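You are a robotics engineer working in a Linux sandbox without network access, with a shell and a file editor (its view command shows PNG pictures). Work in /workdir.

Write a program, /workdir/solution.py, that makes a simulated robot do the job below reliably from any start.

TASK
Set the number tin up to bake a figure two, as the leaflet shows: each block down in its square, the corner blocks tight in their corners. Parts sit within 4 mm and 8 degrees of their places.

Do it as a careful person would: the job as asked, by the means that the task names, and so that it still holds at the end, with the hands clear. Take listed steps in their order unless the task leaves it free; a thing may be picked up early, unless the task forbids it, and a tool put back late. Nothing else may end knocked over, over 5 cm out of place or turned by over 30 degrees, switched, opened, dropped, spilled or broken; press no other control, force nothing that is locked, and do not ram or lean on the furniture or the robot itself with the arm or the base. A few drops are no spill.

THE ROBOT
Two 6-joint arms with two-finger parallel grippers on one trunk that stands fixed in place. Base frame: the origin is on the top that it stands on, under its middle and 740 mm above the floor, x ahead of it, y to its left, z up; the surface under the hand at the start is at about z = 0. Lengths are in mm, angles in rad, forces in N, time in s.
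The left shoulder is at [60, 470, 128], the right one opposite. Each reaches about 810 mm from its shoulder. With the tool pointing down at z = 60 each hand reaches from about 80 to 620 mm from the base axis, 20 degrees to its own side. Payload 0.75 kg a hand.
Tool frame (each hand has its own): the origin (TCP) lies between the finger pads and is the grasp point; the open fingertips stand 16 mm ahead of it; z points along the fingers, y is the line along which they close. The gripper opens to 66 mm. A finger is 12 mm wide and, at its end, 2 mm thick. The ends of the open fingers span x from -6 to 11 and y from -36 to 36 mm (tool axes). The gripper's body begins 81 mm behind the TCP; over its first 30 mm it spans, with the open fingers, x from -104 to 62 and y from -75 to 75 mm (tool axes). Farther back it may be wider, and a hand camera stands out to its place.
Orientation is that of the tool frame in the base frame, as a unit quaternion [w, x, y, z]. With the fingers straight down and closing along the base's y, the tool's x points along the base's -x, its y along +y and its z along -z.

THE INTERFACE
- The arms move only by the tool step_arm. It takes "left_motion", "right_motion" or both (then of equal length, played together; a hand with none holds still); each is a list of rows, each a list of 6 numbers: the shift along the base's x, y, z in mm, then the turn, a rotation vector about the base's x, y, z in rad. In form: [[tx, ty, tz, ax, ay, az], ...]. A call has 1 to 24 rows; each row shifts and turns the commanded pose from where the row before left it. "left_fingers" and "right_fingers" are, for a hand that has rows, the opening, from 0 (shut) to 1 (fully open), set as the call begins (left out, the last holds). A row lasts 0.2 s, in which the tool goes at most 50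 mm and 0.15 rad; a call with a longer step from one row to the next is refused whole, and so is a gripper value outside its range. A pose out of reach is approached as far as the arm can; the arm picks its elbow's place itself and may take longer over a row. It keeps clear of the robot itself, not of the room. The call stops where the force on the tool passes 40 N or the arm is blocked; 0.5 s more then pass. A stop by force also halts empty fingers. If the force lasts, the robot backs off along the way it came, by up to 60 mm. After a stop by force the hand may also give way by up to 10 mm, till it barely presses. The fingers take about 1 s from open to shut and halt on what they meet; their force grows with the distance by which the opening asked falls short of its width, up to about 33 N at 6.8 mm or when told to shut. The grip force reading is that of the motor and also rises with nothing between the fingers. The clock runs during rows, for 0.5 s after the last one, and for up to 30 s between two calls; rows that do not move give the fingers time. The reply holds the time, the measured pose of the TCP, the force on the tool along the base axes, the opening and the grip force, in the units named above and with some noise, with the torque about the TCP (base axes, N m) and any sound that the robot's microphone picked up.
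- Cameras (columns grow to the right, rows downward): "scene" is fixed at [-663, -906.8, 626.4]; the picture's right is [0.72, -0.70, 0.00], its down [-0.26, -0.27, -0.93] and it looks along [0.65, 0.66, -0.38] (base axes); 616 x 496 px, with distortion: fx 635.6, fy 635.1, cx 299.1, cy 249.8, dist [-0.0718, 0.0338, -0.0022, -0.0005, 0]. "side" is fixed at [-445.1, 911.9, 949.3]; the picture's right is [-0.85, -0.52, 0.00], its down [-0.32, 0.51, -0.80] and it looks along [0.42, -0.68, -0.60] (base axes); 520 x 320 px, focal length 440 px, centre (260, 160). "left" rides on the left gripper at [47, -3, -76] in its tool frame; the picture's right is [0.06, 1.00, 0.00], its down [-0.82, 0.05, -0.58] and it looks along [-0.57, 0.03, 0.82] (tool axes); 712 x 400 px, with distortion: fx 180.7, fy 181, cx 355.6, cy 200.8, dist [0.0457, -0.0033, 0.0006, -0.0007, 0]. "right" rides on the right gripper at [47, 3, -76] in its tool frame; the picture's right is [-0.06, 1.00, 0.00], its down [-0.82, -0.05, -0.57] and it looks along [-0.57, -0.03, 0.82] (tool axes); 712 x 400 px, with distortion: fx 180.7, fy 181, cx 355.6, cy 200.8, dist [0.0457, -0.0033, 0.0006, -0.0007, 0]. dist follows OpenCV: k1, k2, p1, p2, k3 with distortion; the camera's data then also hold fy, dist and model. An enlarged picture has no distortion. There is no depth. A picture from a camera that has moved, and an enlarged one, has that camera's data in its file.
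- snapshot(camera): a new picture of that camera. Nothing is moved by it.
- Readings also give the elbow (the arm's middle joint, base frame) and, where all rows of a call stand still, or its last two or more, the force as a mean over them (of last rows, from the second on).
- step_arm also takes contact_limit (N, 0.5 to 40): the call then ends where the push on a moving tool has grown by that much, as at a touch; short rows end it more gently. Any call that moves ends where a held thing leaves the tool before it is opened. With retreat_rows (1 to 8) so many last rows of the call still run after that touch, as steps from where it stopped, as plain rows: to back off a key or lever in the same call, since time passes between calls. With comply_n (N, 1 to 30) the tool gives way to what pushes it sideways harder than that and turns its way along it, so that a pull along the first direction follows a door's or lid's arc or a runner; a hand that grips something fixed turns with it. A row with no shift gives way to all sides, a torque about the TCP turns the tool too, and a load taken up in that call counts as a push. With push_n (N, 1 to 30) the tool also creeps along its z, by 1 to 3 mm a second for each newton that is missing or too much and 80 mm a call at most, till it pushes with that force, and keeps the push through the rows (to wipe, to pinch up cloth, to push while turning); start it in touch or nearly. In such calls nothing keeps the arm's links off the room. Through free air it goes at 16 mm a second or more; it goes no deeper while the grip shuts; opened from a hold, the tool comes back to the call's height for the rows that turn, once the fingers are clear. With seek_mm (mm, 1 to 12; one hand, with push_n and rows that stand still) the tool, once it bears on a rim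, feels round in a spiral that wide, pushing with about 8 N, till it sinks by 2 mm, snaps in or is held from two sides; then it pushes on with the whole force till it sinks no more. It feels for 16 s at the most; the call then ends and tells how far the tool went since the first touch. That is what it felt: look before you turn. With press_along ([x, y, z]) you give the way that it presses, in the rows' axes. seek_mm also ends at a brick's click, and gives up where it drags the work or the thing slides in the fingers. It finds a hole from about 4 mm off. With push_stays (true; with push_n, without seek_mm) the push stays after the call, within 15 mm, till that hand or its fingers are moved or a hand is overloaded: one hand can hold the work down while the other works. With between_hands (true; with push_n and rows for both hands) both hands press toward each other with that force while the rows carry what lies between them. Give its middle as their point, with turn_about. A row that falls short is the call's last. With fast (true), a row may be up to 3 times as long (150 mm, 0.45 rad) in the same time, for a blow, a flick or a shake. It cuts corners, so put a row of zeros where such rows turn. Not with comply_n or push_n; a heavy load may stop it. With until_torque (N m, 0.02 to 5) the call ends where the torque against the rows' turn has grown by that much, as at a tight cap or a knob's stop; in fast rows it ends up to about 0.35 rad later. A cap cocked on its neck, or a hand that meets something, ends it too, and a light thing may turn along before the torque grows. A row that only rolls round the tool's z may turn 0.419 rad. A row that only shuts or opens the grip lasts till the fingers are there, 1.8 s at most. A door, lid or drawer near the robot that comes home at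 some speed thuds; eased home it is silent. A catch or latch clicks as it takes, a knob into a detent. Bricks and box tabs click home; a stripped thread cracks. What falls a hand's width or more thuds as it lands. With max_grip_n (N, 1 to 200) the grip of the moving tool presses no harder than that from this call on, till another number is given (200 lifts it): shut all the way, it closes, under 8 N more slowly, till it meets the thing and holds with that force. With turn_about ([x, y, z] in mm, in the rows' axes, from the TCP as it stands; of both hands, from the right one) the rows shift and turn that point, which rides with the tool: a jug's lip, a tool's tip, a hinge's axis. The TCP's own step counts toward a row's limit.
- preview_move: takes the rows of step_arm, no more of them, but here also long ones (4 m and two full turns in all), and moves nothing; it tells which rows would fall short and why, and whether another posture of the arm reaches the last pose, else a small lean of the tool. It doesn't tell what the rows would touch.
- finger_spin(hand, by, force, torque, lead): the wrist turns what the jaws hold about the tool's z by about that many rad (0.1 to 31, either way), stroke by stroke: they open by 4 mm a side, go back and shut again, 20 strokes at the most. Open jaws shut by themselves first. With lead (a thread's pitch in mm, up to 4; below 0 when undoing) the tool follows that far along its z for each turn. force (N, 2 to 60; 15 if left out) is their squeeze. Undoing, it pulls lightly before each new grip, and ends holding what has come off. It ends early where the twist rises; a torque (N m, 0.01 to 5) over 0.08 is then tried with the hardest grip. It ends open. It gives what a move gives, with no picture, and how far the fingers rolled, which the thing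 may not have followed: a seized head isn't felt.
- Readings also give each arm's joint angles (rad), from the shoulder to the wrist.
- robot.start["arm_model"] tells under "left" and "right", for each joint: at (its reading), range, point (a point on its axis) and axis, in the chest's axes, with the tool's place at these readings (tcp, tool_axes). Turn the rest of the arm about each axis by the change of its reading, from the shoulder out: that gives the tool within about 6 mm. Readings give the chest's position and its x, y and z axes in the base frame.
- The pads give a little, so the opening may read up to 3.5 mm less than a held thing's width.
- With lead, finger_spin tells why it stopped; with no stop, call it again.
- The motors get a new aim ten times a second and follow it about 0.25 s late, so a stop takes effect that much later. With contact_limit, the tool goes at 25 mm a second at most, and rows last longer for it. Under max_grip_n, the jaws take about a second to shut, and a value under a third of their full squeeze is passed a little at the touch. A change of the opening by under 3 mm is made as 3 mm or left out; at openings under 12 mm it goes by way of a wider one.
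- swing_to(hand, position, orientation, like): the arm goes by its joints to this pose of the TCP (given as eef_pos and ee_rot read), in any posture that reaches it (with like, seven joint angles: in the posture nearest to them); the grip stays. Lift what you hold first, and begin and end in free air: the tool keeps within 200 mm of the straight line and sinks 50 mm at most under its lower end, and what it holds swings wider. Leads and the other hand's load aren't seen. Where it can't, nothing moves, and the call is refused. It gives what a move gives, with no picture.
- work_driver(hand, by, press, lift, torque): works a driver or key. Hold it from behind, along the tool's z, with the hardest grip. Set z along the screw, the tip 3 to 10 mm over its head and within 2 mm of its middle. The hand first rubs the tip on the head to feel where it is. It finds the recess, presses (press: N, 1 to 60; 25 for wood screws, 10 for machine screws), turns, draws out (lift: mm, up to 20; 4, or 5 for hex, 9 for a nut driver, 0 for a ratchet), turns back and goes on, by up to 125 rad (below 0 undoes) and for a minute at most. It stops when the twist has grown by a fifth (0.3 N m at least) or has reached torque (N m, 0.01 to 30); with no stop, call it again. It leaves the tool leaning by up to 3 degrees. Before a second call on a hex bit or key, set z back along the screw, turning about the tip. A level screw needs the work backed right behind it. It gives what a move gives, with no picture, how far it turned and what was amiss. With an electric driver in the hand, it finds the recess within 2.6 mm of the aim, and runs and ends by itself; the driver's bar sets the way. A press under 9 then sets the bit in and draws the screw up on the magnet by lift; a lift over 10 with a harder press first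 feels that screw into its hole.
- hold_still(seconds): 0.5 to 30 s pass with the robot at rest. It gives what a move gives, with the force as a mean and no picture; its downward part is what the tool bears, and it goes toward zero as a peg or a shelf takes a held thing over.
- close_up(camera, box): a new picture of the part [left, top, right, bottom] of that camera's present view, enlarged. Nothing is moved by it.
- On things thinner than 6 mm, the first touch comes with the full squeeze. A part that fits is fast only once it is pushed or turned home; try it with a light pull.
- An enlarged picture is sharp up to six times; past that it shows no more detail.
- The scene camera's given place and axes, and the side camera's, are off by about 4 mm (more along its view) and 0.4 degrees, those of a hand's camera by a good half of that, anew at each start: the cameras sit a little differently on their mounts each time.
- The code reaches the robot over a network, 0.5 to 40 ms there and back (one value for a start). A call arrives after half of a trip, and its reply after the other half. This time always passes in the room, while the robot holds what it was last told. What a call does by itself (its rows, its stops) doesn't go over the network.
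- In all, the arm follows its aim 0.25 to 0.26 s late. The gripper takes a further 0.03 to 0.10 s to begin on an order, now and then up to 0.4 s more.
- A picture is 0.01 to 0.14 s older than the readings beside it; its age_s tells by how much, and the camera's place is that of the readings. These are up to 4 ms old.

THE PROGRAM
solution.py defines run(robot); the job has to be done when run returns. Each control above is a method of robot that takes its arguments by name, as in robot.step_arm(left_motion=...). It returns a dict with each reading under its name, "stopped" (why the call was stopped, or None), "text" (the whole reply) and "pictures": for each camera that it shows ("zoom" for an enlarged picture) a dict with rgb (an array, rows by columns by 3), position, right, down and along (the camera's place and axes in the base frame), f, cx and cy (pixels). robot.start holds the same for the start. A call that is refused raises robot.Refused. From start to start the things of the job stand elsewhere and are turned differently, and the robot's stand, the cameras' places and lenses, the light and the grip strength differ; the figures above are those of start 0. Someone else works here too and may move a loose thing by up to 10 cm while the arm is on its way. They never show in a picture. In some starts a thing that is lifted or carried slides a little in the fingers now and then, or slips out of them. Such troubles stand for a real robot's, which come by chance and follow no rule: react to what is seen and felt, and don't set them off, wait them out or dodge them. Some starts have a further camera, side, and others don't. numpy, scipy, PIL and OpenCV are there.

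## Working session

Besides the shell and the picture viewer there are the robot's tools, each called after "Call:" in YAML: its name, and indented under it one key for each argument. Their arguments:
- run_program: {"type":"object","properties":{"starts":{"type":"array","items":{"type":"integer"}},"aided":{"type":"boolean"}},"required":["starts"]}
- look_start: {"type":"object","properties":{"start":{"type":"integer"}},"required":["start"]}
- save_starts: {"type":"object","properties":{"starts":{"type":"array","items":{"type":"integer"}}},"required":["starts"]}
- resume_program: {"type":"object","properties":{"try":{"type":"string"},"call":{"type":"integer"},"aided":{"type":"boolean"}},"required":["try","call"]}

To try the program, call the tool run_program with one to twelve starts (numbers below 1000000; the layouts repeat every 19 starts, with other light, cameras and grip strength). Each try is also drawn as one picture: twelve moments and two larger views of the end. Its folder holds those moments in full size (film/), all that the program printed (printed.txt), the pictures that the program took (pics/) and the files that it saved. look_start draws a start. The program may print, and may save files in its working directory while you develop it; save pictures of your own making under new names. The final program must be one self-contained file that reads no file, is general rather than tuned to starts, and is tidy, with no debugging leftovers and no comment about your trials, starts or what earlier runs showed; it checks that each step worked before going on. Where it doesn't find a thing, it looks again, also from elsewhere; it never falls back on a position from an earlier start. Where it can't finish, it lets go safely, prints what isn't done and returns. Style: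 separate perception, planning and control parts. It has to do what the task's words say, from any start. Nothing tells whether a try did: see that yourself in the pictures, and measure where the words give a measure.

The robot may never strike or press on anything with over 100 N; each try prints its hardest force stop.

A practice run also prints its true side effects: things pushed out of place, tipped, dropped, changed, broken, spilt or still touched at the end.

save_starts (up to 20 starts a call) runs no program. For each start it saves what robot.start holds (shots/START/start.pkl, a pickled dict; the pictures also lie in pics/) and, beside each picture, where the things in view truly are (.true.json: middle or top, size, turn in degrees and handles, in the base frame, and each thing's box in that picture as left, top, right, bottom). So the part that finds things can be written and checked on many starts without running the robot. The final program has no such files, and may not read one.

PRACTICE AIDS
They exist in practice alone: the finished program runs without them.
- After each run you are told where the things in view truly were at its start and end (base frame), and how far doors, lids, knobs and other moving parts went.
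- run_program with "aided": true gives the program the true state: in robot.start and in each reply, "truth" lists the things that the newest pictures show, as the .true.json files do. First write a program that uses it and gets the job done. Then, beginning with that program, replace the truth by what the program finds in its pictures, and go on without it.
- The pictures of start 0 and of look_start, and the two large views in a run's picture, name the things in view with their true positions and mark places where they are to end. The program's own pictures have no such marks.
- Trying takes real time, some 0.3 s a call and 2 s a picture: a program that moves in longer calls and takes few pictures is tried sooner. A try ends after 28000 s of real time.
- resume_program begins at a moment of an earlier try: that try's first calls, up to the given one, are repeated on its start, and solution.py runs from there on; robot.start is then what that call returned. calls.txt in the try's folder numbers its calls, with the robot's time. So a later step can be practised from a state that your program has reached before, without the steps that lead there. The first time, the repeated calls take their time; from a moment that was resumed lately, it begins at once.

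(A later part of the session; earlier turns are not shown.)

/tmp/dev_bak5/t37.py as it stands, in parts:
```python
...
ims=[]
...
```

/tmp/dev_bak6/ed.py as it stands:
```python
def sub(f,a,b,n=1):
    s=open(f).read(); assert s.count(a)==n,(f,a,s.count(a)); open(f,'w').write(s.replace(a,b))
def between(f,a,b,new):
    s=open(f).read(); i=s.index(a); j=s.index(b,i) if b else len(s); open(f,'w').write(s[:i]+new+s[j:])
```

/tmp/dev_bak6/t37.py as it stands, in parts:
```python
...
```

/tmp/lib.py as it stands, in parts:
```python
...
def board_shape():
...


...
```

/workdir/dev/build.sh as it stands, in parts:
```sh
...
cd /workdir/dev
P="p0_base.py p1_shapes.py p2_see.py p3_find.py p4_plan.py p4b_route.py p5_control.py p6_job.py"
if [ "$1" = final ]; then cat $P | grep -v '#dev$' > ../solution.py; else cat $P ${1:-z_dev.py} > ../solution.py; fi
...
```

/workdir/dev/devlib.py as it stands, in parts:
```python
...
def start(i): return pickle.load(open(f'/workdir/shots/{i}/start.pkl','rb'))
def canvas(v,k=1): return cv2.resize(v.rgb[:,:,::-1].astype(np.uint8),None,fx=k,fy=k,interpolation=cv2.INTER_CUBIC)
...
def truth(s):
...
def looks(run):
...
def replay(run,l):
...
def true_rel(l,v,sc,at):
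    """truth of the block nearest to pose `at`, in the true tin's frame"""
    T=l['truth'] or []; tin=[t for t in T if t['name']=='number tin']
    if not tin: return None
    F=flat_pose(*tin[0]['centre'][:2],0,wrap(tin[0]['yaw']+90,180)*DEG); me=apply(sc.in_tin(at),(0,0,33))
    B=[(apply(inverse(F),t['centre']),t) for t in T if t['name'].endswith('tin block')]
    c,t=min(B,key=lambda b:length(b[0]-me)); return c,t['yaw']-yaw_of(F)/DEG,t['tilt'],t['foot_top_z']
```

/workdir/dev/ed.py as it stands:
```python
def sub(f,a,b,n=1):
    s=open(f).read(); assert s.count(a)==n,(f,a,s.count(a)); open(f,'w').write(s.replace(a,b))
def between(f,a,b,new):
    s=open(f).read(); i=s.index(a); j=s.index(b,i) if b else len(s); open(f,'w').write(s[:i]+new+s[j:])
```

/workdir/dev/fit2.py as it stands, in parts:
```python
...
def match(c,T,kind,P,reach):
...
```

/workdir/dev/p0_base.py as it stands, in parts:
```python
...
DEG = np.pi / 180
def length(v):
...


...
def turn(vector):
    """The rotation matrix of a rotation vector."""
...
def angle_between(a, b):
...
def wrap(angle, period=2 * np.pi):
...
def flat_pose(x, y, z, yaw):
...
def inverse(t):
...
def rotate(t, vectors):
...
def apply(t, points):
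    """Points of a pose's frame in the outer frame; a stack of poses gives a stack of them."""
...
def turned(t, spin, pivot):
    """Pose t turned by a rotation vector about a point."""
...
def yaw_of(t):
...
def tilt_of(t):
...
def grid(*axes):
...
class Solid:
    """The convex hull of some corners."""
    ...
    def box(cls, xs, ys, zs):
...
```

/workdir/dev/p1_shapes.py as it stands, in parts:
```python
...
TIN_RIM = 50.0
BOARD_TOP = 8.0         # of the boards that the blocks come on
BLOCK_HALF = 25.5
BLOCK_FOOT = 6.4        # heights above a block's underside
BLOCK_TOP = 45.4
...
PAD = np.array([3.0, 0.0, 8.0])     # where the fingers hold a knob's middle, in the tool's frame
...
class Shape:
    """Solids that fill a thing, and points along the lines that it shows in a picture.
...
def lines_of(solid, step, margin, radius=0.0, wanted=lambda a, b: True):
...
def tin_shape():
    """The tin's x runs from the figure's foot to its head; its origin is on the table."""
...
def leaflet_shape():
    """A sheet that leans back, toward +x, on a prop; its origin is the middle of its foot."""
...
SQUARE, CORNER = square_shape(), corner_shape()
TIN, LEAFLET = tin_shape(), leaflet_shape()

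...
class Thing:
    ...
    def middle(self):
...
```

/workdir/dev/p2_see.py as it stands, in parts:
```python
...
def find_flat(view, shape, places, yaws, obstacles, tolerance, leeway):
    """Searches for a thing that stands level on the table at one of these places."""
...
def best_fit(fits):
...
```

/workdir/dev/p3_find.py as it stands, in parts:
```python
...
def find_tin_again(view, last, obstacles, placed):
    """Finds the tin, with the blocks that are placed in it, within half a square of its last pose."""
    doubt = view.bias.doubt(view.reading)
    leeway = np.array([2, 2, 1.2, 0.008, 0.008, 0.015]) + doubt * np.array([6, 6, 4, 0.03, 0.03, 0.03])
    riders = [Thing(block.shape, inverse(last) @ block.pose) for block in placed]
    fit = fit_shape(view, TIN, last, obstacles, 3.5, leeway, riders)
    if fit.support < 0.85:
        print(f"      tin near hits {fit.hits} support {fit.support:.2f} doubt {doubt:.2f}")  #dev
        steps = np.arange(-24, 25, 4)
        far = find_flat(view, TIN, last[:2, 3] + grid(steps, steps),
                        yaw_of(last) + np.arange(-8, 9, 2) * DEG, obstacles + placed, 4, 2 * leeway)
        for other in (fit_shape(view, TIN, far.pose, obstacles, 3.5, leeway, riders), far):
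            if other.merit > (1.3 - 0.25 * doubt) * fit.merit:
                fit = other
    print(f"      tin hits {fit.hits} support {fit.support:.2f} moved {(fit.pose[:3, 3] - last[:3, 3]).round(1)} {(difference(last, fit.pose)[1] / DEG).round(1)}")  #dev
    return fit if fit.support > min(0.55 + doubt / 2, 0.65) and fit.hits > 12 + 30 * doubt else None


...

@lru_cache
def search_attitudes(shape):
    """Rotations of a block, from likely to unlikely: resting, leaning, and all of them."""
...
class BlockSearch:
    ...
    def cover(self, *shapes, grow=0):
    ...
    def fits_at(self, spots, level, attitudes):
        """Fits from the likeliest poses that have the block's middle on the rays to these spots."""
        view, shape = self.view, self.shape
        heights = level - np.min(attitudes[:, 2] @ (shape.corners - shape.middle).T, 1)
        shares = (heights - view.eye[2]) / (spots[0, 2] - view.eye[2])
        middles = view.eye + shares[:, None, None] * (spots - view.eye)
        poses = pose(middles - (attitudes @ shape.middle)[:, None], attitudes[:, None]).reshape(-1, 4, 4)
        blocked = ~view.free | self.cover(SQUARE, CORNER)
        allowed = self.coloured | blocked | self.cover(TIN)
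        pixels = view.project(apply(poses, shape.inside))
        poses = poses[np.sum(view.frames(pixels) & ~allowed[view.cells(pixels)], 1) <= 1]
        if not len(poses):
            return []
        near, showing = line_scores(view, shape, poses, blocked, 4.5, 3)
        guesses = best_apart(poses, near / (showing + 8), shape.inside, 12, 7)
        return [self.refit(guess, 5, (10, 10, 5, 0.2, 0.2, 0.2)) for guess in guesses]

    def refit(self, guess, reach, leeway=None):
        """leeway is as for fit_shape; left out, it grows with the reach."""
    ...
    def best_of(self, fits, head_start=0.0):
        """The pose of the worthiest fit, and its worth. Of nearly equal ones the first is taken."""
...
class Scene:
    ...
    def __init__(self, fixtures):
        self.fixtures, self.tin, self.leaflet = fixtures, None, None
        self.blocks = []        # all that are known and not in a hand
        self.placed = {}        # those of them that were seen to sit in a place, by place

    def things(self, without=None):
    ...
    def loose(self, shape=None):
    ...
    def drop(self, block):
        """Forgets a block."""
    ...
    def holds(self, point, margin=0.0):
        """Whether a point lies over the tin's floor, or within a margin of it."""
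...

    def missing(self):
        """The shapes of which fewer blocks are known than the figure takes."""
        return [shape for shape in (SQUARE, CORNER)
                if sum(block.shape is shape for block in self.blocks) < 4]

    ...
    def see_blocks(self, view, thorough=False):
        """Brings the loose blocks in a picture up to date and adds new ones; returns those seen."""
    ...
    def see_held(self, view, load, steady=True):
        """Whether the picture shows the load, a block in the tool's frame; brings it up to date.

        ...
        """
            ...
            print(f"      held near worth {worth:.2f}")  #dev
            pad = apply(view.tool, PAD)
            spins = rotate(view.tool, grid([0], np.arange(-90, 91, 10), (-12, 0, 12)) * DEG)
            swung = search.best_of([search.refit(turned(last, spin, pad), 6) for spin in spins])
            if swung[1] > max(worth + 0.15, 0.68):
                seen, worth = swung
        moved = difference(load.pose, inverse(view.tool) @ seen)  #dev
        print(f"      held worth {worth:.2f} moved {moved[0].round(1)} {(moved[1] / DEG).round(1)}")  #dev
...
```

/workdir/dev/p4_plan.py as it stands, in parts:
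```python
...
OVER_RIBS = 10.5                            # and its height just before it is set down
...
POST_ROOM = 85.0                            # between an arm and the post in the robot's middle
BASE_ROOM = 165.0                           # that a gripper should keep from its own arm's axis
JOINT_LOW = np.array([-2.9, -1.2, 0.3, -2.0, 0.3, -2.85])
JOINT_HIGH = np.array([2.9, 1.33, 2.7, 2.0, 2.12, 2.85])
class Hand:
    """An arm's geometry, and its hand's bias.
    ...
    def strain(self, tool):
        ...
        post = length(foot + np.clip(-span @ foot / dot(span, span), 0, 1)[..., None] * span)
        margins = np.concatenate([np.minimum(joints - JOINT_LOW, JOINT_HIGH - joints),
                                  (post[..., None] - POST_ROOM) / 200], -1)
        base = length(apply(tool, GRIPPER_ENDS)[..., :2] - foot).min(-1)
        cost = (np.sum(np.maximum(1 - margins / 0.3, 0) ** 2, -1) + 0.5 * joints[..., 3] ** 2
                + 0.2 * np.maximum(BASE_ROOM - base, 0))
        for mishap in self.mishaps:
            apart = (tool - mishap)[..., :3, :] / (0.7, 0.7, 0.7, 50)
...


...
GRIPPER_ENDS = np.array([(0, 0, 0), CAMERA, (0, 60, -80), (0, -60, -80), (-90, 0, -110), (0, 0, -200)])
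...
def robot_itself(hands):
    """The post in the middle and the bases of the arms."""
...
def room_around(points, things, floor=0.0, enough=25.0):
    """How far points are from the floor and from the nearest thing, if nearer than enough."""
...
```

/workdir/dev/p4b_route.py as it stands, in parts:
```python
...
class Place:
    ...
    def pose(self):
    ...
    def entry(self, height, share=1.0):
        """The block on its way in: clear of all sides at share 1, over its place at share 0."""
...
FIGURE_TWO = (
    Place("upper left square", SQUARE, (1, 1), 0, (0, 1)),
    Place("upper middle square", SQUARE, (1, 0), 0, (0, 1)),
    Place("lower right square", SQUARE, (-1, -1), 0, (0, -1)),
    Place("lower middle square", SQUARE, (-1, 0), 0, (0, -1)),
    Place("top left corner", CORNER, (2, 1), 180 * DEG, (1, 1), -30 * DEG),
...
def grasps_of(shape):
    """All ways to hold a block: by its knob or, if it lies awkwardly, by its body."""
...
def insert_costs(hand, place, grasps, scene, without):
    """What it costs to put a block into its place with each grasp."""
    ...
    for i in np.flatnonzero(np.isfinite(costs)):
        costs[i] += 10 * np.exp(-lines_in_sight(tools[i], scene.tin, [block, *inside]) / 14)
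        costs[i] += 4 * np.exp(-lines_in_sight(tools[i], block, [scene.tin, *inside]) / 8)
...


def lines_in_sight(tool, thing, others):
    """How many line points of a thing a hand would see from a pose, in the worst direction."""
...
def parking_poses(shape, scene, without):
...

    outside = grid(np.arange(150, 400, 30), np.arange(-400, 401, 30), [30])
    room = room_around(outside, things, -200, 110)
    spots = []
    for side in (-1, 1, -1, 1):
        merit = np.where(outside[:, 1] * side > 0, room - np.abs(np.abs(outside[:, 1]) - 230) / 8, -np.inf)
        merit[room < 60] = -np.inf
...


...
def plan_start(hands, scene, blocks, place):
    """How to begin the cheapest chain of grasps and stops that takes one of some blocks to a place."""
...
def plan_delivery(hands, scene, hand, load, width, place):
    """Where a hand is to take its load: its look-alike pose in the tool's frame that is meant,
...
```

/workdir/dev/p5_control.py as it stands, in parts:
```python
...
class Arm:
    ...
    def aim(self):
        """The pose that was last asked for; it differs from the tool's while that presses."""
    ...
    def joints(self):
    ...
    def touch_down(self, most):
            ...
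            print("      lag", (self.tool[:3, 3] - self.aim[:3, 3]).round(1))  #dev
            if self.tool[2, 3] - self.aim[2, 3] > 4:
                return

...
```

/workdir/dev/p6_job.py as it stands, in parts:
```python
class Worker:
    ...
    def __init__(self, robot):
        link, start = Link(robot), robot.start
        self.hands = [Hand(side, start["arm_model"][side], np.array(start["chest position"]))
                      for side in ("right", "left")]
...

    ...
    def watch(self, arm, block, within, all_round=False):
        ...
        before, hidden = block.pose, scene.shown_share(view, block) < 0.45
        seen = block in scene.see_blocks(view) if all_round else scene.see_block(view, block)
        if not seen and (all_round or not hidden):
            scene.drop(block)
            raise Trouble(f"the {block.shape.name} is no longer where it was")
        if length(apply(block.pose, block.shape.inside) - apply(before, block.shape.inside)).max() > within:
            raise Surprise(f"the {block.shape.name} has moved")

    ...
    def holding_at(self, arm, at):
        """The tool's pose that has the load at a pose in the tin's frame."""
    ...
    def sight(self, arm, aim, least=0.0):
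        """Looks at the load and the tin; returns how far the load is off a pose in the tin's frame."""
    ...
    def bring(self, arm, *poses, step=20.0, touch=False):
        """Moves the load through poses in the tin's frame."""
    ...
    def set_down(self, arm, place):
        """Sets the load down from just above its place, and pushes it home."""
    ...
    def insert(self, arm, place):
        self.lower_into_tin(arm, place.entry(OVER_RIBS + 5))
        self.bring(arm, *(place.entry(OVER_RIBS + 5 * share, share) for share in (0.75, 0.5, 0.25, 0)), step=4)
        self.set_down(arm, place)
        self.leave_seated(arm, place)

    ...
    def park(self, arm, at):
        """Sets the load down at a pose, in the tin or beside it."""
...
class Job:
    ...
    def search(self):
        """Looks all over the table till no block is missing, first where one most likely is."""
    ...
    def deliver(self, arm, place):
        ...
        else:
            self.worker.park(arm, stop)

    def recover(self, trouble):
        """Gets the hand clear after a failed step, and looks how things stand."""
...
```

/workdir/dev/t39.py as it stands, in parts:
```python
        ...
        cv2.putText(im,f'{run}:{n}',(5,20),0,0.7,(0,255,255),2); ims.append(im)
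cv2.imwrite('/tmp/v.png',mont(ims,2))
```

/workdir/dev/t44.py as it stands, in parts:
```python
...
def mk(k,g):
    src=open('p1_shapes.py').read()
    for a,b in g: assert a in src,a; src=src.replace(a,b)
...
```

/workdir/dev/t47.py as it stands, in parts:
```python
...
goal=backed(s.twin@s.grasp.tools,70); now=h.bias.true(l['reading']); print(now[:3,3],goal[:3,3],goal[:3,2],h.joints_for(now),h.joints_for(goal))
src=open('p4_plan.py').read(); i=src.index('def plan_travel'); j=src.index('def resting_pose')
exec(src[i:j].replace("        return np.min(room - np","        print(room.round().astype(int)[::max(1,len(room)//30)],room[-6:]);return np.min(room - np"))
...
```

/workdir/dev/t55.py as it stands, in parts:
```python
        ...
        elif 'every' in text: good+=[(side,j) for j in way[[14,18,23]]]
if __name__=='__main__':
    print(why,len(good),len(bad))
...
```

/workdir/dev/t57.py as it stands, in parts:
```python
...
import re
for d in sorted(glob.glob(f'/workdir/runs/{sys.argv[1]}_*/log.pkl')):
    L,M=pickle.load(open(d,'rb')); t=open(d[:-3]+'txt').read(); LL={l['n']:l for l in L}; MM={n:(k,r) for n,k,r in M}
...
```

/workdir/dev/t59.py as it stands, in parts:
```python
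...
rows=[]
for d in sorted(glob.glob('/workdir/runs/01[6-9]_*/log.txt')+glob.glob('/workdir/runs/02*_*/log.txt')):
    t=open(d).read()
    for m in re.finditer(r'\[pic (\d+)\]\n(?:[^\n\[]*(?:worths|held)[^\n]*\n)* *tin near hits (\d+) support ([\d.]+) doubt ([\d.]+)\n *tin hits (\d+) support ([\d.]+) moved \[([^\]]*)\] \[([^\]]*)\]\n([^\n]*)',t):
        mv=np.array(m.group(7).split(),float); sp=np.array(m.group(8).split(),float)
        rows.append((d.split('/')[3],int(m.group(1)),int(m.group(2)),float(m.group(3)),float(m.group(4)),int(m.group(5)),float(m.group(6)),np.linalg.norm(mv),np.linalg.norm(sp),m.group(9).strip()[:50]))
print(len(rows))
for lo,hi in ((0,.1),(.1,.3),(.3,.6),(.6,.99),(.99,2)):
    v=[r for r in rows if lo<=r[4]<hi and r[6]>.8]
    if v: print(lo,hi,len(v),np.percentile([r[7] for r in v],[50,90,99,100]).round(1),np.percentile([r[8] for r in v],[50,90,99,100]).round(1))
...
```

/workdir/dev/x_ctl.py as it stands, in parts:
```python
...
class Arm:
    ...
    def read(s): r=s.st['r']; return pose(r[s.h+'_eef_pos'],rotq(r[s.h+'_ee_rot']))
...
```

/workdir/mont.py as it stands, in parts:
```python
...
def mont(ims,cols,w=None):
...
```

```bash
cd /workdir/dev; python - <<'E'
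from devlib import *
for s in range(19):
    print(s,[(t['name'],t['centre'],t.get('yaw'),t.get('size')) for t in truth(s) if 'board' in t['name']])
L=looks('023_start3004'); K=sorted(L); print(K[:10])
ims=[]
for n in K[:6]:
    v,sc,load=replay('023_start3004',L[n]); ims.append(canvas(v))
cv2.imwrite('/tmp/v.png',mont(ims,2))
E
```

```text
0 [('corner block board', [336.0, -215.0, 4.0], -91.0, [200.0, 200.0, 8.0]), ('square block board', [282.0, 263.0, 4.0], -88.0, [200.0, 200.0, 8.0])]
1 [('square block board', [330.0, 305.0, 4.0], -90.0, [200.0, 200.0, 8.0]), ('corner block board', [350.0, -153.0, 4.0], -81.0, [200.0, 200.0, 8.0])]
2 [('square block board', [282.0, 321.0, 4.0], -88.0, [200.0, 200.0, 8.0]), ('corner block board', [274.0, -169.0, 4.0], -85.0, [200.0, 200.0, 8.0])]
3 [('corner block board', [330.0, -155.0, 4.0], -90.0, [200.0, 200.0, 8.0]), ('square block board', [330.0, 305.0, 4.0], -90.0, [200.0, 200.0, 8.0])]
4 [('corner block board', [330.0, -155.0, 4.0], -90.0, [200.0, 200.0, 8.0]), ('square block board', [330.0, 305.0, 4.0], -90.0, [200.0, 200.0, 8.0])]
5 [('corner block board', [279.0, -199.0, 4.0], -88.0, [200.0, 200.0, 8.0]), ('square block board', [279.0, 252.0, 4.0], -92.0, [200.0, 200.0, 8.0])]
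6 [('square block board', [236.0, 218.0, 4.0], -92.0, [200.0, 200.0, 8.0]), ('corner block board', [230.0, -255.0, 4.0], -90.0, [200.0, 200.0, 8.0])]
7 [('corner block board', [330.0, -155.0, 4.0], -90.0, [200.0, 200.0, 8.0]), ('square block board', [325.0, 327.0, 4.0], -92.0, [200.0, 200.0, 8.0])]
8 [('square block board', [230.0, 255.0, 4.0], -90.0, [200.0, 200.0, 8.0]), ('corner block board', [241.0, -197.0, 4.0], -87.0, [200.0, 200.0, 8.0])]
9 [('corner block board', [324.0, -207.0, 4.0], -110.0, [200.0, 200.0, 8.0]), ('square block board', [326.0, 268.0, 4.0], -94.0, [200.0, 200.0, 8.0])]
10 [('corner block board', [330.0, -155.0, 4.0], -90.0, [200.0, 200.0, 8.0]), ('square block board', [345.0, 315.0, 4.0], -88.0, [200.0, 200.0, 8.0])]
11 [('corner block board', [275.0, -175.0, 4.0], -90.0, [200.0, 200.0, 8.0]), ('square block board', [280.0, 305.0, 4.0], -90.0, [200.0, 200.0, 8.0])]
12 [('corner block board', [280.0, -205.0, 4.0], -90.0, [200.0, 200.0, 8.0]), ('square block board', [266.0, 254.0, 4.0], -103.0, [200.0, 200.0, 8.0])]
13 [('corner block board', [355.0, -228.0, 4.0], -95.0, [200.0, 200.0, 8.0]), ('square block board', [337.0, 257.0, 4.0], -91.0, [200.0, 200.0, 8.0])]
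14 [('square block board', [323.0, 247.0, 4.0], -90.0, [200.0, 200.0, 8.0]), ('corner block board', [330.0, -205.0, 4.0], -90.0, [200.0, 200.0, 8.0])]
15 [('square block board', [280.0, 255.0, 4.0], -90.0, [200.0, 200.0, 8.0]), ('corner block board', [276.0, -207.0, 4.0], -89.0, [200.0, 200.0, 8.0])]
16 [('square block board', [328.0, 292.0, 4.0], -68.0, [200.0, 200.0, 8.0]), ('corner block board', [297.0, -197.0, 4.0], -86.0, [200.0, 200.0, 8.0])]
17 [('corner block board', [338.0, -273.0, 4.0], -73.0, [200.0, 200.0, 8.0]), ('square block board', [330.0, 205.0, 4.0], -90.0, [200.0, 200.0, 8.0])]
18 [('square block board', [330.0, 205.0, 4.0], -90.0, [200.0, 200.0, 8.0]), ('corner block board', [347.0, -282.0, 4.0], -79.0, [200.0, 200.0, 8.0])]
[3, 5, 7, 10, 12, 14, 16, 19, 21, 23]
```

View /tmp/v.png

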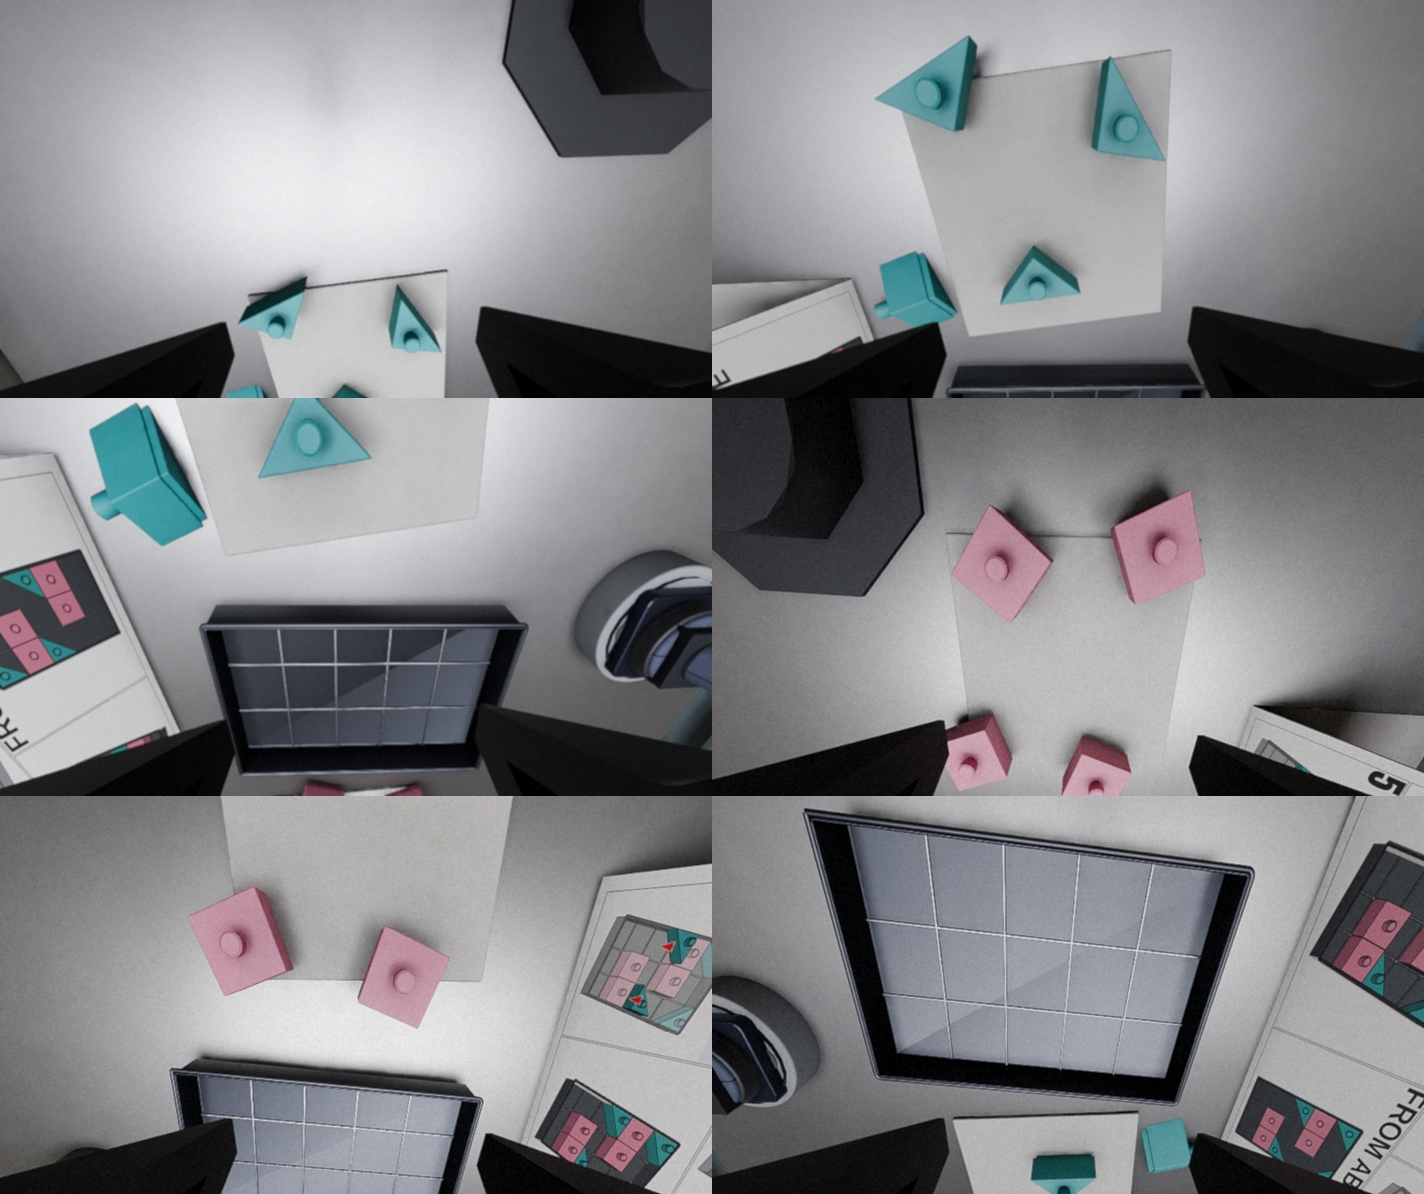

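```bash
cd /workdir/dev; cat > e60.py <<'E'
from ed import *
sub('p1_shapes.py','''@lru_cache
def fingers_shape''','''def board_shape():
    """A square board; its origin is its middle, on the table."""
    slab = Solid.box((-BOARD_HALF, BOARD_HALF), (-BOARD_HALF, BOARD_HALF), (0, BOARD_TOP))
    return Shape([slab], lines_of(slab, 6, 6, 0, lambda a, b: a[2] == b[2] > 0))


@lru_cache
def fingers_shape''')
sub('p1_shapes.py','TIN, LEAFLET = tin_shape(), leaflet_shape()','TIN, LEAFLET, BOARD = tin_shape(), leaflet_shape(), board_shape()')
sub('p1_shapes.py','''BOARD_TOP = 8.0         # of the boards that the blocks come on
''','''BOARD_TOP = 8.0         # of the boards that the blocks come on
BOARD_HALF = 100.0
''')
sub('p3_find.py','''@lru_cache
def search_attitudes''','''def find_board(views, blocks, obstacles):
    """Searches some pictures for the board that these blocks came on."""
    steps = np.arange(-90, 91, 9)
    places = np.mean([block.middle[:2] for block in blocks], 0) + grid(steps, steps)
    fit = best_fit([find_flat(view, BOARD, places, np.arange(-45, 45, 4) * DEG, obstacles, 8,
                              (10, 10, 4, 0.02, 0.02, 0.1)) for view in views])
    print(f"board hits {fit.hits} support {fit.support:.2f} at {fit.pose[:3, 3].round()}")  #dev
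    return Thing(BOARD, flat_pose(*fit.pose[:2, 3], 0, yaw_of(fit.pose))) if fit.hits > 30 else None


@lru_cache
def search_attitudes''')
E
python e60.py; cat > t60.py <<'E'
from devlib import *
import io,contextlib
for d in sorted(glob.glob(f'/workdir/runs/{sys.argv[1]}_*/log.pkl')):
    run=d.split('/')[3]; s=int(run.split('start')[1]); L=looks(run); K=sorted(L)
    _,sc,_=replay(run,L[K[7]])
    for shape,ns,name in ((CORNER,K[:3],'corner'),(SQUARE,K[3:6],'square')):
        views=[]
        for n in ns:
            l=dict(L[n]); later=[L[k] for k in K if L[k]['side']==l['side'] and L[k]['lev'] is not None][0]; l['bias']=later['bias']
            views.append(replay(run,l)[0])
        t0=time.time(); o=io.StringIO()
        with contextlib.redirect_stdout(o): b=find_board(views[:2],sc.loose(shape),sc.things())
        T=[t for t in truth(s) if t['name']==name+' block board'][0]; tin=[t for t in truth(s) if t['name']=='number tin'][0]
        print(run,name,o.getvalue().strip()[6:28],b and ((b.pose[:2,3]-T['centre'][:2]).round(),round(wrap(yaw_of(b.pose)/DEG-T['yaw'],90))),round(time.time()-t0,1))
E
python t60.py 023
```

```text
023_start126 corner hits 99 support 0.99 a (array([ 2., -0.]), 1) 1.0
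023_start126 square hits 71 support 0.94 a (array([-7.,  4.]), -1) 1.0
023_start2014 corner hits 82 support 0.91 a (array([ -4., -10.]), 0) 0.9
023_start2014 square hits 88 support 0.94 a (array([ 2., 11.]), 4) 0.9
023_start2015 corner hits 92 support 0.95 a (array([ 4., -4.]), 0) 0.9
023_start2015 square hits 89 support 0.91 a (array([ 3., -4.]), 3) 1.0
023_start2016 corner hits 101 support 0.91  (array([3., 1.]), -2) 1.0
023_start2016 square hits 73 support 0.93 a (array([ 5., -1.]), 1) 1.0
023_start2023 corner hits 99 support 0.88 a (array([-4.,  7.]), -2) 1.0
023_start2023 square hits 82 support 0.98 a (array([-13.,   6.]), -2) 1.1
023_start3002 corner hits 79 support 0.88 a (array([-2., -6.]), 0) 1.0
023_start3002 square hits 89 support 0.92 a (array([6., 4.]), 4) 1.0
023_start3003 corner hits 94 support 0.97 a (array([-1., -3.]), 0) 1.0
023_start3003 square hits 90 support 0.92 a (array([4., 5.]), 3) 1.1
023_start3004 corner hits 100 support 0.92  (array([ 5., -3.]), -2) 1.1
023_start3004 square hits 69 support 0.89 a (array([ 5., -4.]), 1) 1.0
023_start3007 corner hits 91 support 0.96 a (array([-1., -6.]), -2) 1.1
023_start3007 square hits 55 support 0.97 a (array([1., 4.]), -1) 1.0
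023_start3008 corner hits 60 support 0.97 a (array([-3.,  6.]), 0) 1.0
023_start3008 square hits 59 support 0.91 a (array([4., 6.]), -2) 1.0
023_start3011 corner hits 104 support 0.91  (array([-2.,  3.]), -2) 0.9
023_start3011 square hits 82 support 0.94 a (array([-8.,  4.]), -2) 1.1
023_start3016 corner hits 113 support 0.93  (array([2., 1.]), 2) 1.1
023_start3016 square hits 64 support 0.98 a (array([0., 6.]), 1) 1.0
```

```bash
cd /workdir/dev; cat > e61.py <<'E'
from ed import *
sub('p3_find.py','''        self.blocks = []        # all that are known and not in a hand
''','''        self.boards = []
        self.blocks = []        # all that are known and not in a hand
''')
sub('p3_find.py','''    def missing(self):''','''    def off_edges(self, points):
        """How far points lie from the nearest edge of a board, as seen from above."""
        apart = [np.abs(apply(inverse(board.pose), points)[:, :2]).max(1) for board in self.boards]
        return np.min(np.abs(np.subtract(apart, BOARD_HALF)), 0, initial=np.inf)

    def missing(self):''')
sub('p3_find.py','''    """Searches some pictures for the board that these blocks came on."""
    steps = np.arange(-90, 91, 9)
    places = np.mean([block.middle[:2] for block in blocks], 0) + grid(steps, steps)
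''','''    """Searches some pictures for the board that these blocks came on."""
    if not blocks:
        return None
    steps = np.arange(-90, 91, 9)
    places = np.median([block.middle[:2] for block in blocks], 0) + grid(steps, steps)
''')
sub('p3_find.py','''    return Thing(BOARD, flat_pose(*fit.pose[:2, 3], 0, yaw_of(fit.pose))) if fit.hits > 30 else None''',
'''    return Thing(BOARD, fit.pose) if fit.support > 0.6 and fit.hits > 30 else None''')
sub('p4b_route.py','''    outside = grid(np.arange(150, 400, 30), np.arange(-400, 401, 30), [30])
    room = room_around(outside, things, -200, 110)
''','''    outside = grid(np.arange(150, 400, 15), np.arange(-405, 406, 15), [30])
    room = room_around(outside, things, -200, 110)
    drawback = np.abs(np.abs(outside[:, 1]) - 230) / 8 + 3 * np.maximum(50 - scene.off_edges(outside), 0)
''')
sub('p4b_route.py','''room - np.abs(np.abs(outside[:, 1]) - 230) / 8, -np.inf)''','''room - drawback, -np.inf)''')
sub('p6_job.py','''            scene.see_blocks(view)

    def find_leaflet''','''            scene.see_blocks(view)
        boards = (find_board(pictures, scene.loose(shape), scene.things()) for shape in (SQUARE, CORNER))
        scene.boards = list(filter(None, boards))

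    def find_leaflet''')
sub('p5_control.py','self.aim[2, 3] > 4:','self.aim[2, 3] > 3:')
E
python e61.py; python - <<'E'
from devlib import *
s=start(0)
hands=[Hand(side,s['arm_model'][side],np.array(s['chest position'])) for side in ('right','left')]
h=hands[0]; print(h.upper,h.fore,h.wrist,h.shoulder)
R=lambda b:np.sqrt(h.upper**2+h.fore**2+2*h.upper*h.fore*np.cos(b))
print([(b,round(R(b))) for b in (0,.3,.4,.5,.6,.7,.8,1,1.2)])
print(s['arm_model']['right']['range'])
print(np.min(np.abs(np.subtract([], 100)), 0, initial=np.inf))
E
```

```text
305.8471186720581 300.00063333266485 199.72345881242893 [  60.  -470.2  127.9]
[(0, 606), (0.3, 599), (0.4, 594), (0.5, 587), (0.6, 579), (0.7, 569), (0.8, 558), (1, 532), (1.2, 500)]
[[-3.05433, 3.05433], [-1.81514, 1.22173], [0.0, 0.0], [0.03491, 3.10669], [-3.05433, 3.05433], [-1.8326, 2.19911], [-3.05433, 3.05433]]
inf
```

```bash
cd /workdir/dev; cat > t61.py <<'E'
from devlib import *
import re,io,contextlib
s0=start(0)
def scene_at(run,L,n):
    hands=[Hand(side,s0['arm_model'][side],np.array(s0['chest position'])) for side in ('right','left')]
    K=sorted(L); k=[x for x in K if x>n][0]
    for h in hands:
        l=[L[x] for x in K if L[x]['side']==h.side and x<=k][-1]; h.bias.sag,h.bias.rise,h.bias.offset=l['bias']
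    _,sc,_=replay(run,L[k]); sc.fixtures=robot_itself(hands); s=int(run.split('start')[1])
    sc.boards=[Thing(BOARD,flat_pose(*t['centre'][:2],0,t['yaw']*DEG)) for t in truth(s) if 'board' in t['name']]
    return hands,sc
if __name__=='__main__':
  for d in sorted(glob.glob(f'/workdir/runs/{sys.argv[1]}/log.txt')):
    run=d.split('/')[3]; L=looks(run); pic=0; done=set()
    for l in open(d):
        if l.startswith('    [pic'): pic=int(l[9:-2])
        m=re.match(r'(\w+ \w+ corner): (\w+) cost ([\d.inf]+) width [\d.]+ tilt (\d+)',l)
        if m and re.search(sys.argv[2],m.group(1)) and m.group(1) not in done:
            done.add(m.group(1)); place=[p for p in FIGURE_TWO if p.name==m.group(1)][0]
            hands,sc=scene_at(run,L,pic); st=plan_start(hands,sc,sc.loose(CORNER),place)
            load=Thing(CORNER,inverse(st.grasp.tools)); sc.drop(st.block)
            pl=plan_delivery(hands,sc,st.hand,load,float(st.grasp.widths),place)
            tool=sc.tin.pose@place.pose@st.grasp.tools
            lines=lines_in_sight(tool,sc.tin,[Thing(CORNER,sc.tin.pose@place.pose),*[b for b in sc.blocks if sc.holds(b.middle)]])
            best={h.side[0]:round(insert_costs(h,place,grasps_of(CORNER),sc,None).min(),1) for h in hands}
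            print(run[9:],m.group(1)[:-7],'was',m.group(2)[0],m.group(3),m.group(4),'now',st.hand.side[0],round(st.cost,1),round(angle_between(st.grasp.tools[:3,2],-Z)/DEG),
              f'direct lines {lines:.0f}' if pl and pl[1] is None else pl and ('stop',pl[1][:3,3].round(),round(tilt_of(pl[1])/DEG),sc.holds(pl[1][:3,3])),str(best).replace('np.float64',''))
E
cat > e62.py <<'E'
from ed import *
sub('p4_plan.py','''        margins = np.concatenate([np.minimum(joints - JOINT_LOW, JOINT_HIGH - joints),
                                  (post[..., None] - POST_ROOM) / 200], -1)
        base = length(apply(tool, GRIPPER_ENDS)[..., :2] - foot).min(-1)
        cost = (np.sum(np.maximum(1 - margins / 0.3, 0) ** 2, -1) + 0.5 * joints[..., 3] ** 2
                + 0.2 * np.maximum(BASE_ROOM - base, 0))
''','''        margins = np.minimum(joints - JOINT_LOW, JOINT_HIGH - joints)
        stretch = 1.5 * (np.cos(JOINT_LOW[2]) - np.cos(joints[..., 2:3]))
        margins = np.concatenate([margins, stretch, (post[..., None] - POST_ROOM) / 200], -1)
        base = length(apply(tool, GRIPPER_ENDS)[..., :2] - foot).min(-1)
        cost = (np.sum(np.maximum(1 - margins / 0.3, 0) ** 2, -1) + 3 * np.maximum(1 - margins.min(-1) / 0.12, 0)
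                + 0.5 * joints[..., 3] ** 2 + 0.2 * np.maximum(BASE_ROOM - base, 0))
''')
sub('p4b_route.py','10 * np.exp(-lines_in_sight(tools[i], scene.tin','30 * np.exp(-lines_in_sight(tools[i], scene.tin')
E
python e62.py; time python t61.py '023_*' top | cut -c1-200
```

```text
126 top left was r 6.6 20 now r 9.1 20 direct lines 30 {'r': (8.5), 'l': (4.5)}
126 top right was r 3.0 0 now r 3.4 0 direct lines 58 {'r': (3.4), 'l': (6.0)}
2014 top left was r 10.8 30 now r 12.2 0 ('stop', array([287.,  12.,   5.]), 0, np.True_) {'r': (18.8), 'l': (4.3)}
2014 top right was r 4.0 0 now r 4.1 15 direct lines 70 {'r': (3.9), 'l': (6.5)}
2015 top left was l 5.0 15 now l 8.1 15 direct lines 54 {'r': (19.5), 'l': (4.4)}
2015 top right was r 4.1 15 now r 4.5 15 direct lines 70 {'r': (4.3), 'l': (5.2)}
2016 top left was r 9.7 30 now r 12.3 0 ('stop', array([262.,  24.,   5.]), 0, np.True_) {'r': (11.7), 'l': (4.4)}
2016 top right was r 3.8 0 now r 4.2 15 direct lines 70 {'r': (3.9), 'l': (4.5)}
2023 top left was r 9.6 30 now r 12.9 30 direct lines 27 {'r': (11.5), 'l': (6.2)}
2023 top right was r 4.1 15 now r 4.2 15 direct lines 70 {'r': (3.9), 'l': (8.6)}
3002 top left was r 10.4 30 now r 12.4 10 ('stop', array([185.,  69.,   6.]), 0, np.True_) {'r': (14.9), 'l': (4.5)}
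3002 top right was r 4.0 15 now r 4.2 15 direct lines 70 {'r': (3.9), 'l': (6.0)}
3003 top left was l 4.5 15 now l 5.3 15 direct lines 55 {'r': (18.2), 'l': (4.2)}
3003 top right was r 4.0 15 now r 4.2 15 direct lines 70 {'r': (4.0), 'l': (5.9)}
3004 top left was r 9.6 30 now r 11.8 0 ('stop', array([259.,  20.,   5.]), 0, np.True_) {'r': (11.4), 'l': (4.2)}
3004 top right was r 4.1 15 now r 4.2 15 direct lines 70 {'r': (3.9), 'l': (4.5)}
3007 top left was r 9.4 30 now l 11.9 20 ('stop', array([249., 234.,   4.]), 0, np.False_) {'r': (11.5), 'l': (4.2)}
3007 top right was r 4.7 15 now r 5.7 15 direct lines 76 {'r': (3.9), 'l': (5.9)}
3008 top left was r 4.6 10 now r 7.0 10 direct lines 32 {'r': (6.9), 'l': (4.2)}
3008 top right was r 3.0 0 now r 3.3 0 direct lines 58 {'r': (3.3), 'l': (6.2)}
3011 top left was r 9.6 30 now r 13.1 30 direct lines 27 {'r': (11.8), 'l': (6.2)}
3011 top right was r 4.1 15 now r 4.2 15 direct lines 70 {'r': (3.9), 'l': (8.5)}
3016 top left was r 9.9 30 now r 12.4 10 ('stop', array([214.,  57.,   6.]), 0, np.True_) {'r': (12.2), 'l': (4.5)}
3016 top right was r 4.1 15 now r 4.3 15 direct lines 70 {'r': (4.0), 'l': (7.4)}
real	1m3.107s
user	1m10.695s
sys	0m3.432s
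```

```bash
cd /workdir/dev; cat > e63.py <<'E'
from ed import *
sub('p4b_route.py','30 * np.exp(-lines_in_sight(tools[i], scene.tin','40 * np.exp(-lines_in_sight(tools[i], scene.tin')
sub('p3_find.py','''            pad = apply(view.tool, PAD)
            spins = rotate(view.tool, grid([0], np.arange(-90, 91, 10), (-12, 0, 12)) * DEG)
            swung = search.best_of([search.refit(turned(last, spin, pad), 6) for spin in spins])
            if swung[1] > max(worth + 0.15, 0.68):
                seen, worth = swung
''','''            swings = turn(grid([0], np.arange(-90, 91, 6), (-12, -6, 0, 6, 12)) * DEG)
            slides = grid(np.arange(-9, 10, 3), [0], np.arange(0, 16, 3))
            poses = view.tool @ pose(PAD + slides[:, None], swings) @ pose(-PAD) @ load.pose
            slipped = search.best_of([same, *search.fits_among(poses.reshape(-1, 4, 4), 30)])
            if slipped[1] > max(worth + 0.15, 0.68):
                seen, worth = slipped
''')
sub('p3_find.py','''        blocked = ~view.free | self.cover(SQUARE, CORNER)
        allowed''','''        return self.fits_among(poses, 12)

    def fits_among(self, poses, count):
        """Fits from the likeliest of many poses."""
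        view, shape = self.view, self.shape
        blocked = ~view.free | self.cover(SQUARE, CORNER)
        allowed''')
sub('p3_find.py','shape.inside, 12, 7)','shape.inside, count, 7)')
sub('p6_job.py','''        self.bring(arm, *(place.entry(OVER_RIBS + 5 * share, share) for share in (0.75, 0.5, 0.25, 0)), step=4)
        self.set_down(arm, place)
''','''        way = [place.entry(OVER_RIBS + 5 * share, share) for share in (0.75, 0.5, 0.25, 0)]
        if place.twist:
            self.bring(arm, *way[:2], step=4)
            self.sight(arm, way[1])
            way = way[2:]
        self.bring(arm, *way, step=4)
        self.set_down(arm, place)
''')
sub('p6_job.py','''        else:
            self.worker.park(arm, stop)
''','''        else:
            arm.hand.mishaps.append(self.worker.holding_at(arm, place.pose))
            self.worker.park(arm, stop)
''')
sub('p3_find.py','''        steps = np.arange(-24, 25, 4)
''','''        steps = np.arange(-6, 7) * (1.5 + 2.5 * doubt)
''')
sub('p3_find.py','''            if other.merit > (1.3 - 0.25 * doubt) * fit.merit:
''','''            jump = length(other.pose[:3, 3] - last[:3, 3]) / (20 + 60 * doubt)
            if other.merit > (1.3 - 0.25 * doubt + jump ** 2) * fit.merit:
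''')
E
python e63.py; cat > t62.py <<'E'
from devlib import *
import re,io,contextlib
for d in sorted(glob.glob('/workdir/runs/01[6-9]_*/log.txt')+glob.glob('/workdir/runs/02*_*/log.txt')):
    run=d.split('/')[3]; t=open(d).read(); L=None
    for m in re.finditer(r'\[pic (\d+)\]\n(?: *worths[^\n]*\n)? *held near worth ([-\d.]+)\n *held worth ([-\d.]+) moved ([^\n]*)',t):
        L=L or looks(run); n=int(m.group(1)); v,sc,load=replay(run,L[n]); o=io.StringIO(); t0=time.time()
        with contextlib.redirect_stdout(o): sc.see_held(v,load,False)
        print(run,n,m.group(2),m.group(3),re.sub(' +',' ',m.group(4)),'NOW',re.sub(' +',' ',o.getvalue().strip().split('\n')[-1][16:]),round(time.time()-t0,1))
E
python t62.py
```

```text
016_start0 303 0.57 0.57 [ 0.1 -0.1 0. ] [-0.1 0.1 -0.1] NOW moved [ 0. -0. 1.4] [-0.1 0.9 -0.4] 0.1
016_start114 305 0.59 0.59 [0.2 0.3 0.2] [-0. 0.1 -0.1] NOW moved [0.1 0.4 1.7] [ 0.2 0.8 -0.5] 0.1
016_start115 265 0.45 0.45 [ 4.3 1.2 -1.6] [-1.8 1.7 -0.3] NOW  0.35 moved [ 0.3 -2.5 5.1] [-0.7 2.4 2.7] 0.8
016_start116 285 0.50 0.50 [ 0.2 0.9 -0.5] [-0. -0.1 -0.1] NOW moved [-2.2 0.2 3. ] [-0.9 -0.7 -0.2] 0.1
016_start116 287 0.42 0.42 [0.2 0.6 0.2] [ 0.1 0. -0.1] NOW moved [-2. -0.1 3.9] [-0.5 -1.1 -0. ] 0.1
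016_start119 288 0.42 0.42 [ 0.2 -0.5 -0. ] [ 0.1 -0.2 -0.5] NOW moved [ 0.4 -1. 4.5] [-0.5 3.8 -1.4] 0.1
016_start119 291 0.42 0.42 [ 0. -0.4 -0.2] [-0.1 -0.1 -0.3] NOW moved [ 0.1 -0.4 2.8] [-0.9 2.5 -1.2] 0.1
016_start126 26 0.54 0.54 [-0.5 -0.9 -4.5] [ 0.5 -2.4 0.4] NOW  0.72 moved [-0.9 -0.8 1.7] [-1.4 0.4 -1.3] 1.0
016_start128 250 0.53 0.53 [ 0.1 -0.3 0.1] [-0. 0.2 -0. ] NOW moved [-1.6 0. 3.4] [ 0.5 -1.2 -0. ] 0.1
019_start1002 179 0.56 0.56 [-0.4 -0.1 -0.1] [ 0.1 0.1 -0.2] NOW  0.56 moved [-0.4 -0.1 -0.1] [ 0.1 0.1 -0.2] 0.9
019_start1007 287 0.60 0.83 [ 0.8 -2.1 4.3] [1.9 4.7 1.4] NOW  0.83 moved [ 0.7 -2.1 4.3] [1.9 4.6 1.4] 0.8
019_start1009 308 -2.88 -2.88 [0. 0. 0.] [ 0. -0. -0.] NOW  -2.82 moved [-7.7 9.4 -2. ] [ 1.5 0.3 -3.3] 0.8
019_start1012 396 0.57 0.57 [-5.7 1.9 8. ] [-2.1 -0.8 -0.6] NOW  0.57 moved [-5.7 1.9 8. ] [-2.1 -0.8 -0.6] 0.7
019_start1013 30 0.51 0.77 [0.6 0.1 7.2] [ 0.3 -0.2 -2. ] NOW  0.79 moved [0.7 0. 7.6] [ 0.4 0. -0.9] 0.9
020_start2017 231 0.59 0.79 [-0.1 1.9 4.2] [ 3. -0.5 4.9] NOW  0.59 moved [1.4 2.7 2.5] [2.7 1.6 5.6] 1.0
020_start2020 257 -2.88 -2.88 [-0. 0. -0.] [ 0. -0. 0.] NOW  -2.88 moved [-0. 0. -0.] [ 0. -0. 0.] 0.7
020_start2020 261 -2.87 -2.87 [0. 0. 0.] [ 0. -0. -0.] NOW  -2.87 moved [0. 0. 0.] [ 0. -0. -0.] 0.7
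020_start2023 88 0.56 0.56 [-0.8 -0.5 -0.2] [ 0. -0.5 0.5] NOW  0.77 moved [-0.8 -0.3 8.2] [-1.2 3.6 -1.1] 1.0
020_start2023 90 0.59 0.59 [0.3 0.5 0.2] [-0.1 -0.1 -0. ] NOW  0.75 moved [0.4 0.7 8.2] [-0.8 4.4 -0.5] 1.0
020_start2023 424 0.48 0.48 [-2.7 -0.5 4.7] [-0.8 -0.2 -0.7] NOW  0.48 moved [-2.7 -0.5 4.7] [-0.8 -0.2 -0.7] 0.8
023_start3004 157 -0.32 -0.32 [ 1.6 5.4 -4.3] [-0.2 4.3 6. ] NOW  0.70 moved [ 4.4 1.1 16.9] [ 5.1 -1.7 7.7] 1.0
023_start3004 160 -0.07 -0.07 [ 5.4 0. -1.8] [12.8 8.2 8.9] NOW  0.69 moved [ 3.7 1.6 16.6] [ 4.3 -2.3 7.7] 1.1
023_start3004 161 -0.18 -0.18 [ 5.3 0.6 -5.8] [12.7 10.5 9.7] NOW  0.71 moved [ 2.8 1.1 17.7] [ 4.5 -3.5 7.1] 1.0
023_start3004 165 -0.12 -0.12 [ 5.6 0.1 -6.6] [13.5 10.3 9.4] NOW  0.74 moved [ 2.9 1.1 17.4] [ 4.5 -3.5 7. ] 1.0
023_start3004 168 -0.40 -0.40 [1.2 5.4 3.6] [-9.6 4.1 1.5] NOW  0.71 moved [14.2 9.9 3.2] [-2.1 11.9 10.6] 1.0
```

```bash
cd /workdir/dev; sed -i 's/np.arange(0, 16, 3))/np.arange(0, 19, 3))/' p3_find.py; python t37.py 023_start3007:326,328,363,365; grep -A4 -E "pic (326|328|363|365)\]" ../runs/023_start3007/log.txt | cut -c1-150
```

```text
    [pic 326]
      corner at [360. 391.   6.] worth 0.84 moved [ 0.9 -2.4  0.7] [-0.2 -0.1 -0.1]
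    [pic 328]
      corner at [361. 389.   7.] worth 0.51 moved [ 0.5  4.6 -0.7] [ 1.7 -0.6 -1.3]
Trying again: the corner is no longer where it was.
    [pic 331]
      new corner [364. 393.  10.] tilt 88
--
    [pic 363]
      corner at [360. 390.   6.] worth 0.83 moved [ 1.  -1.7  0.6] [-0.1 -0.1 -0.2]
    [pic 365]
      corner at [361. 389.   6.] worth 0.52 moved [1.9 6.  0.8] [ 0.8 -1.1 -0.4]
Trying again: the corner is no longer where it was.
    [pic 368]
      new corner [364. 393.  11.] tilt 88
```

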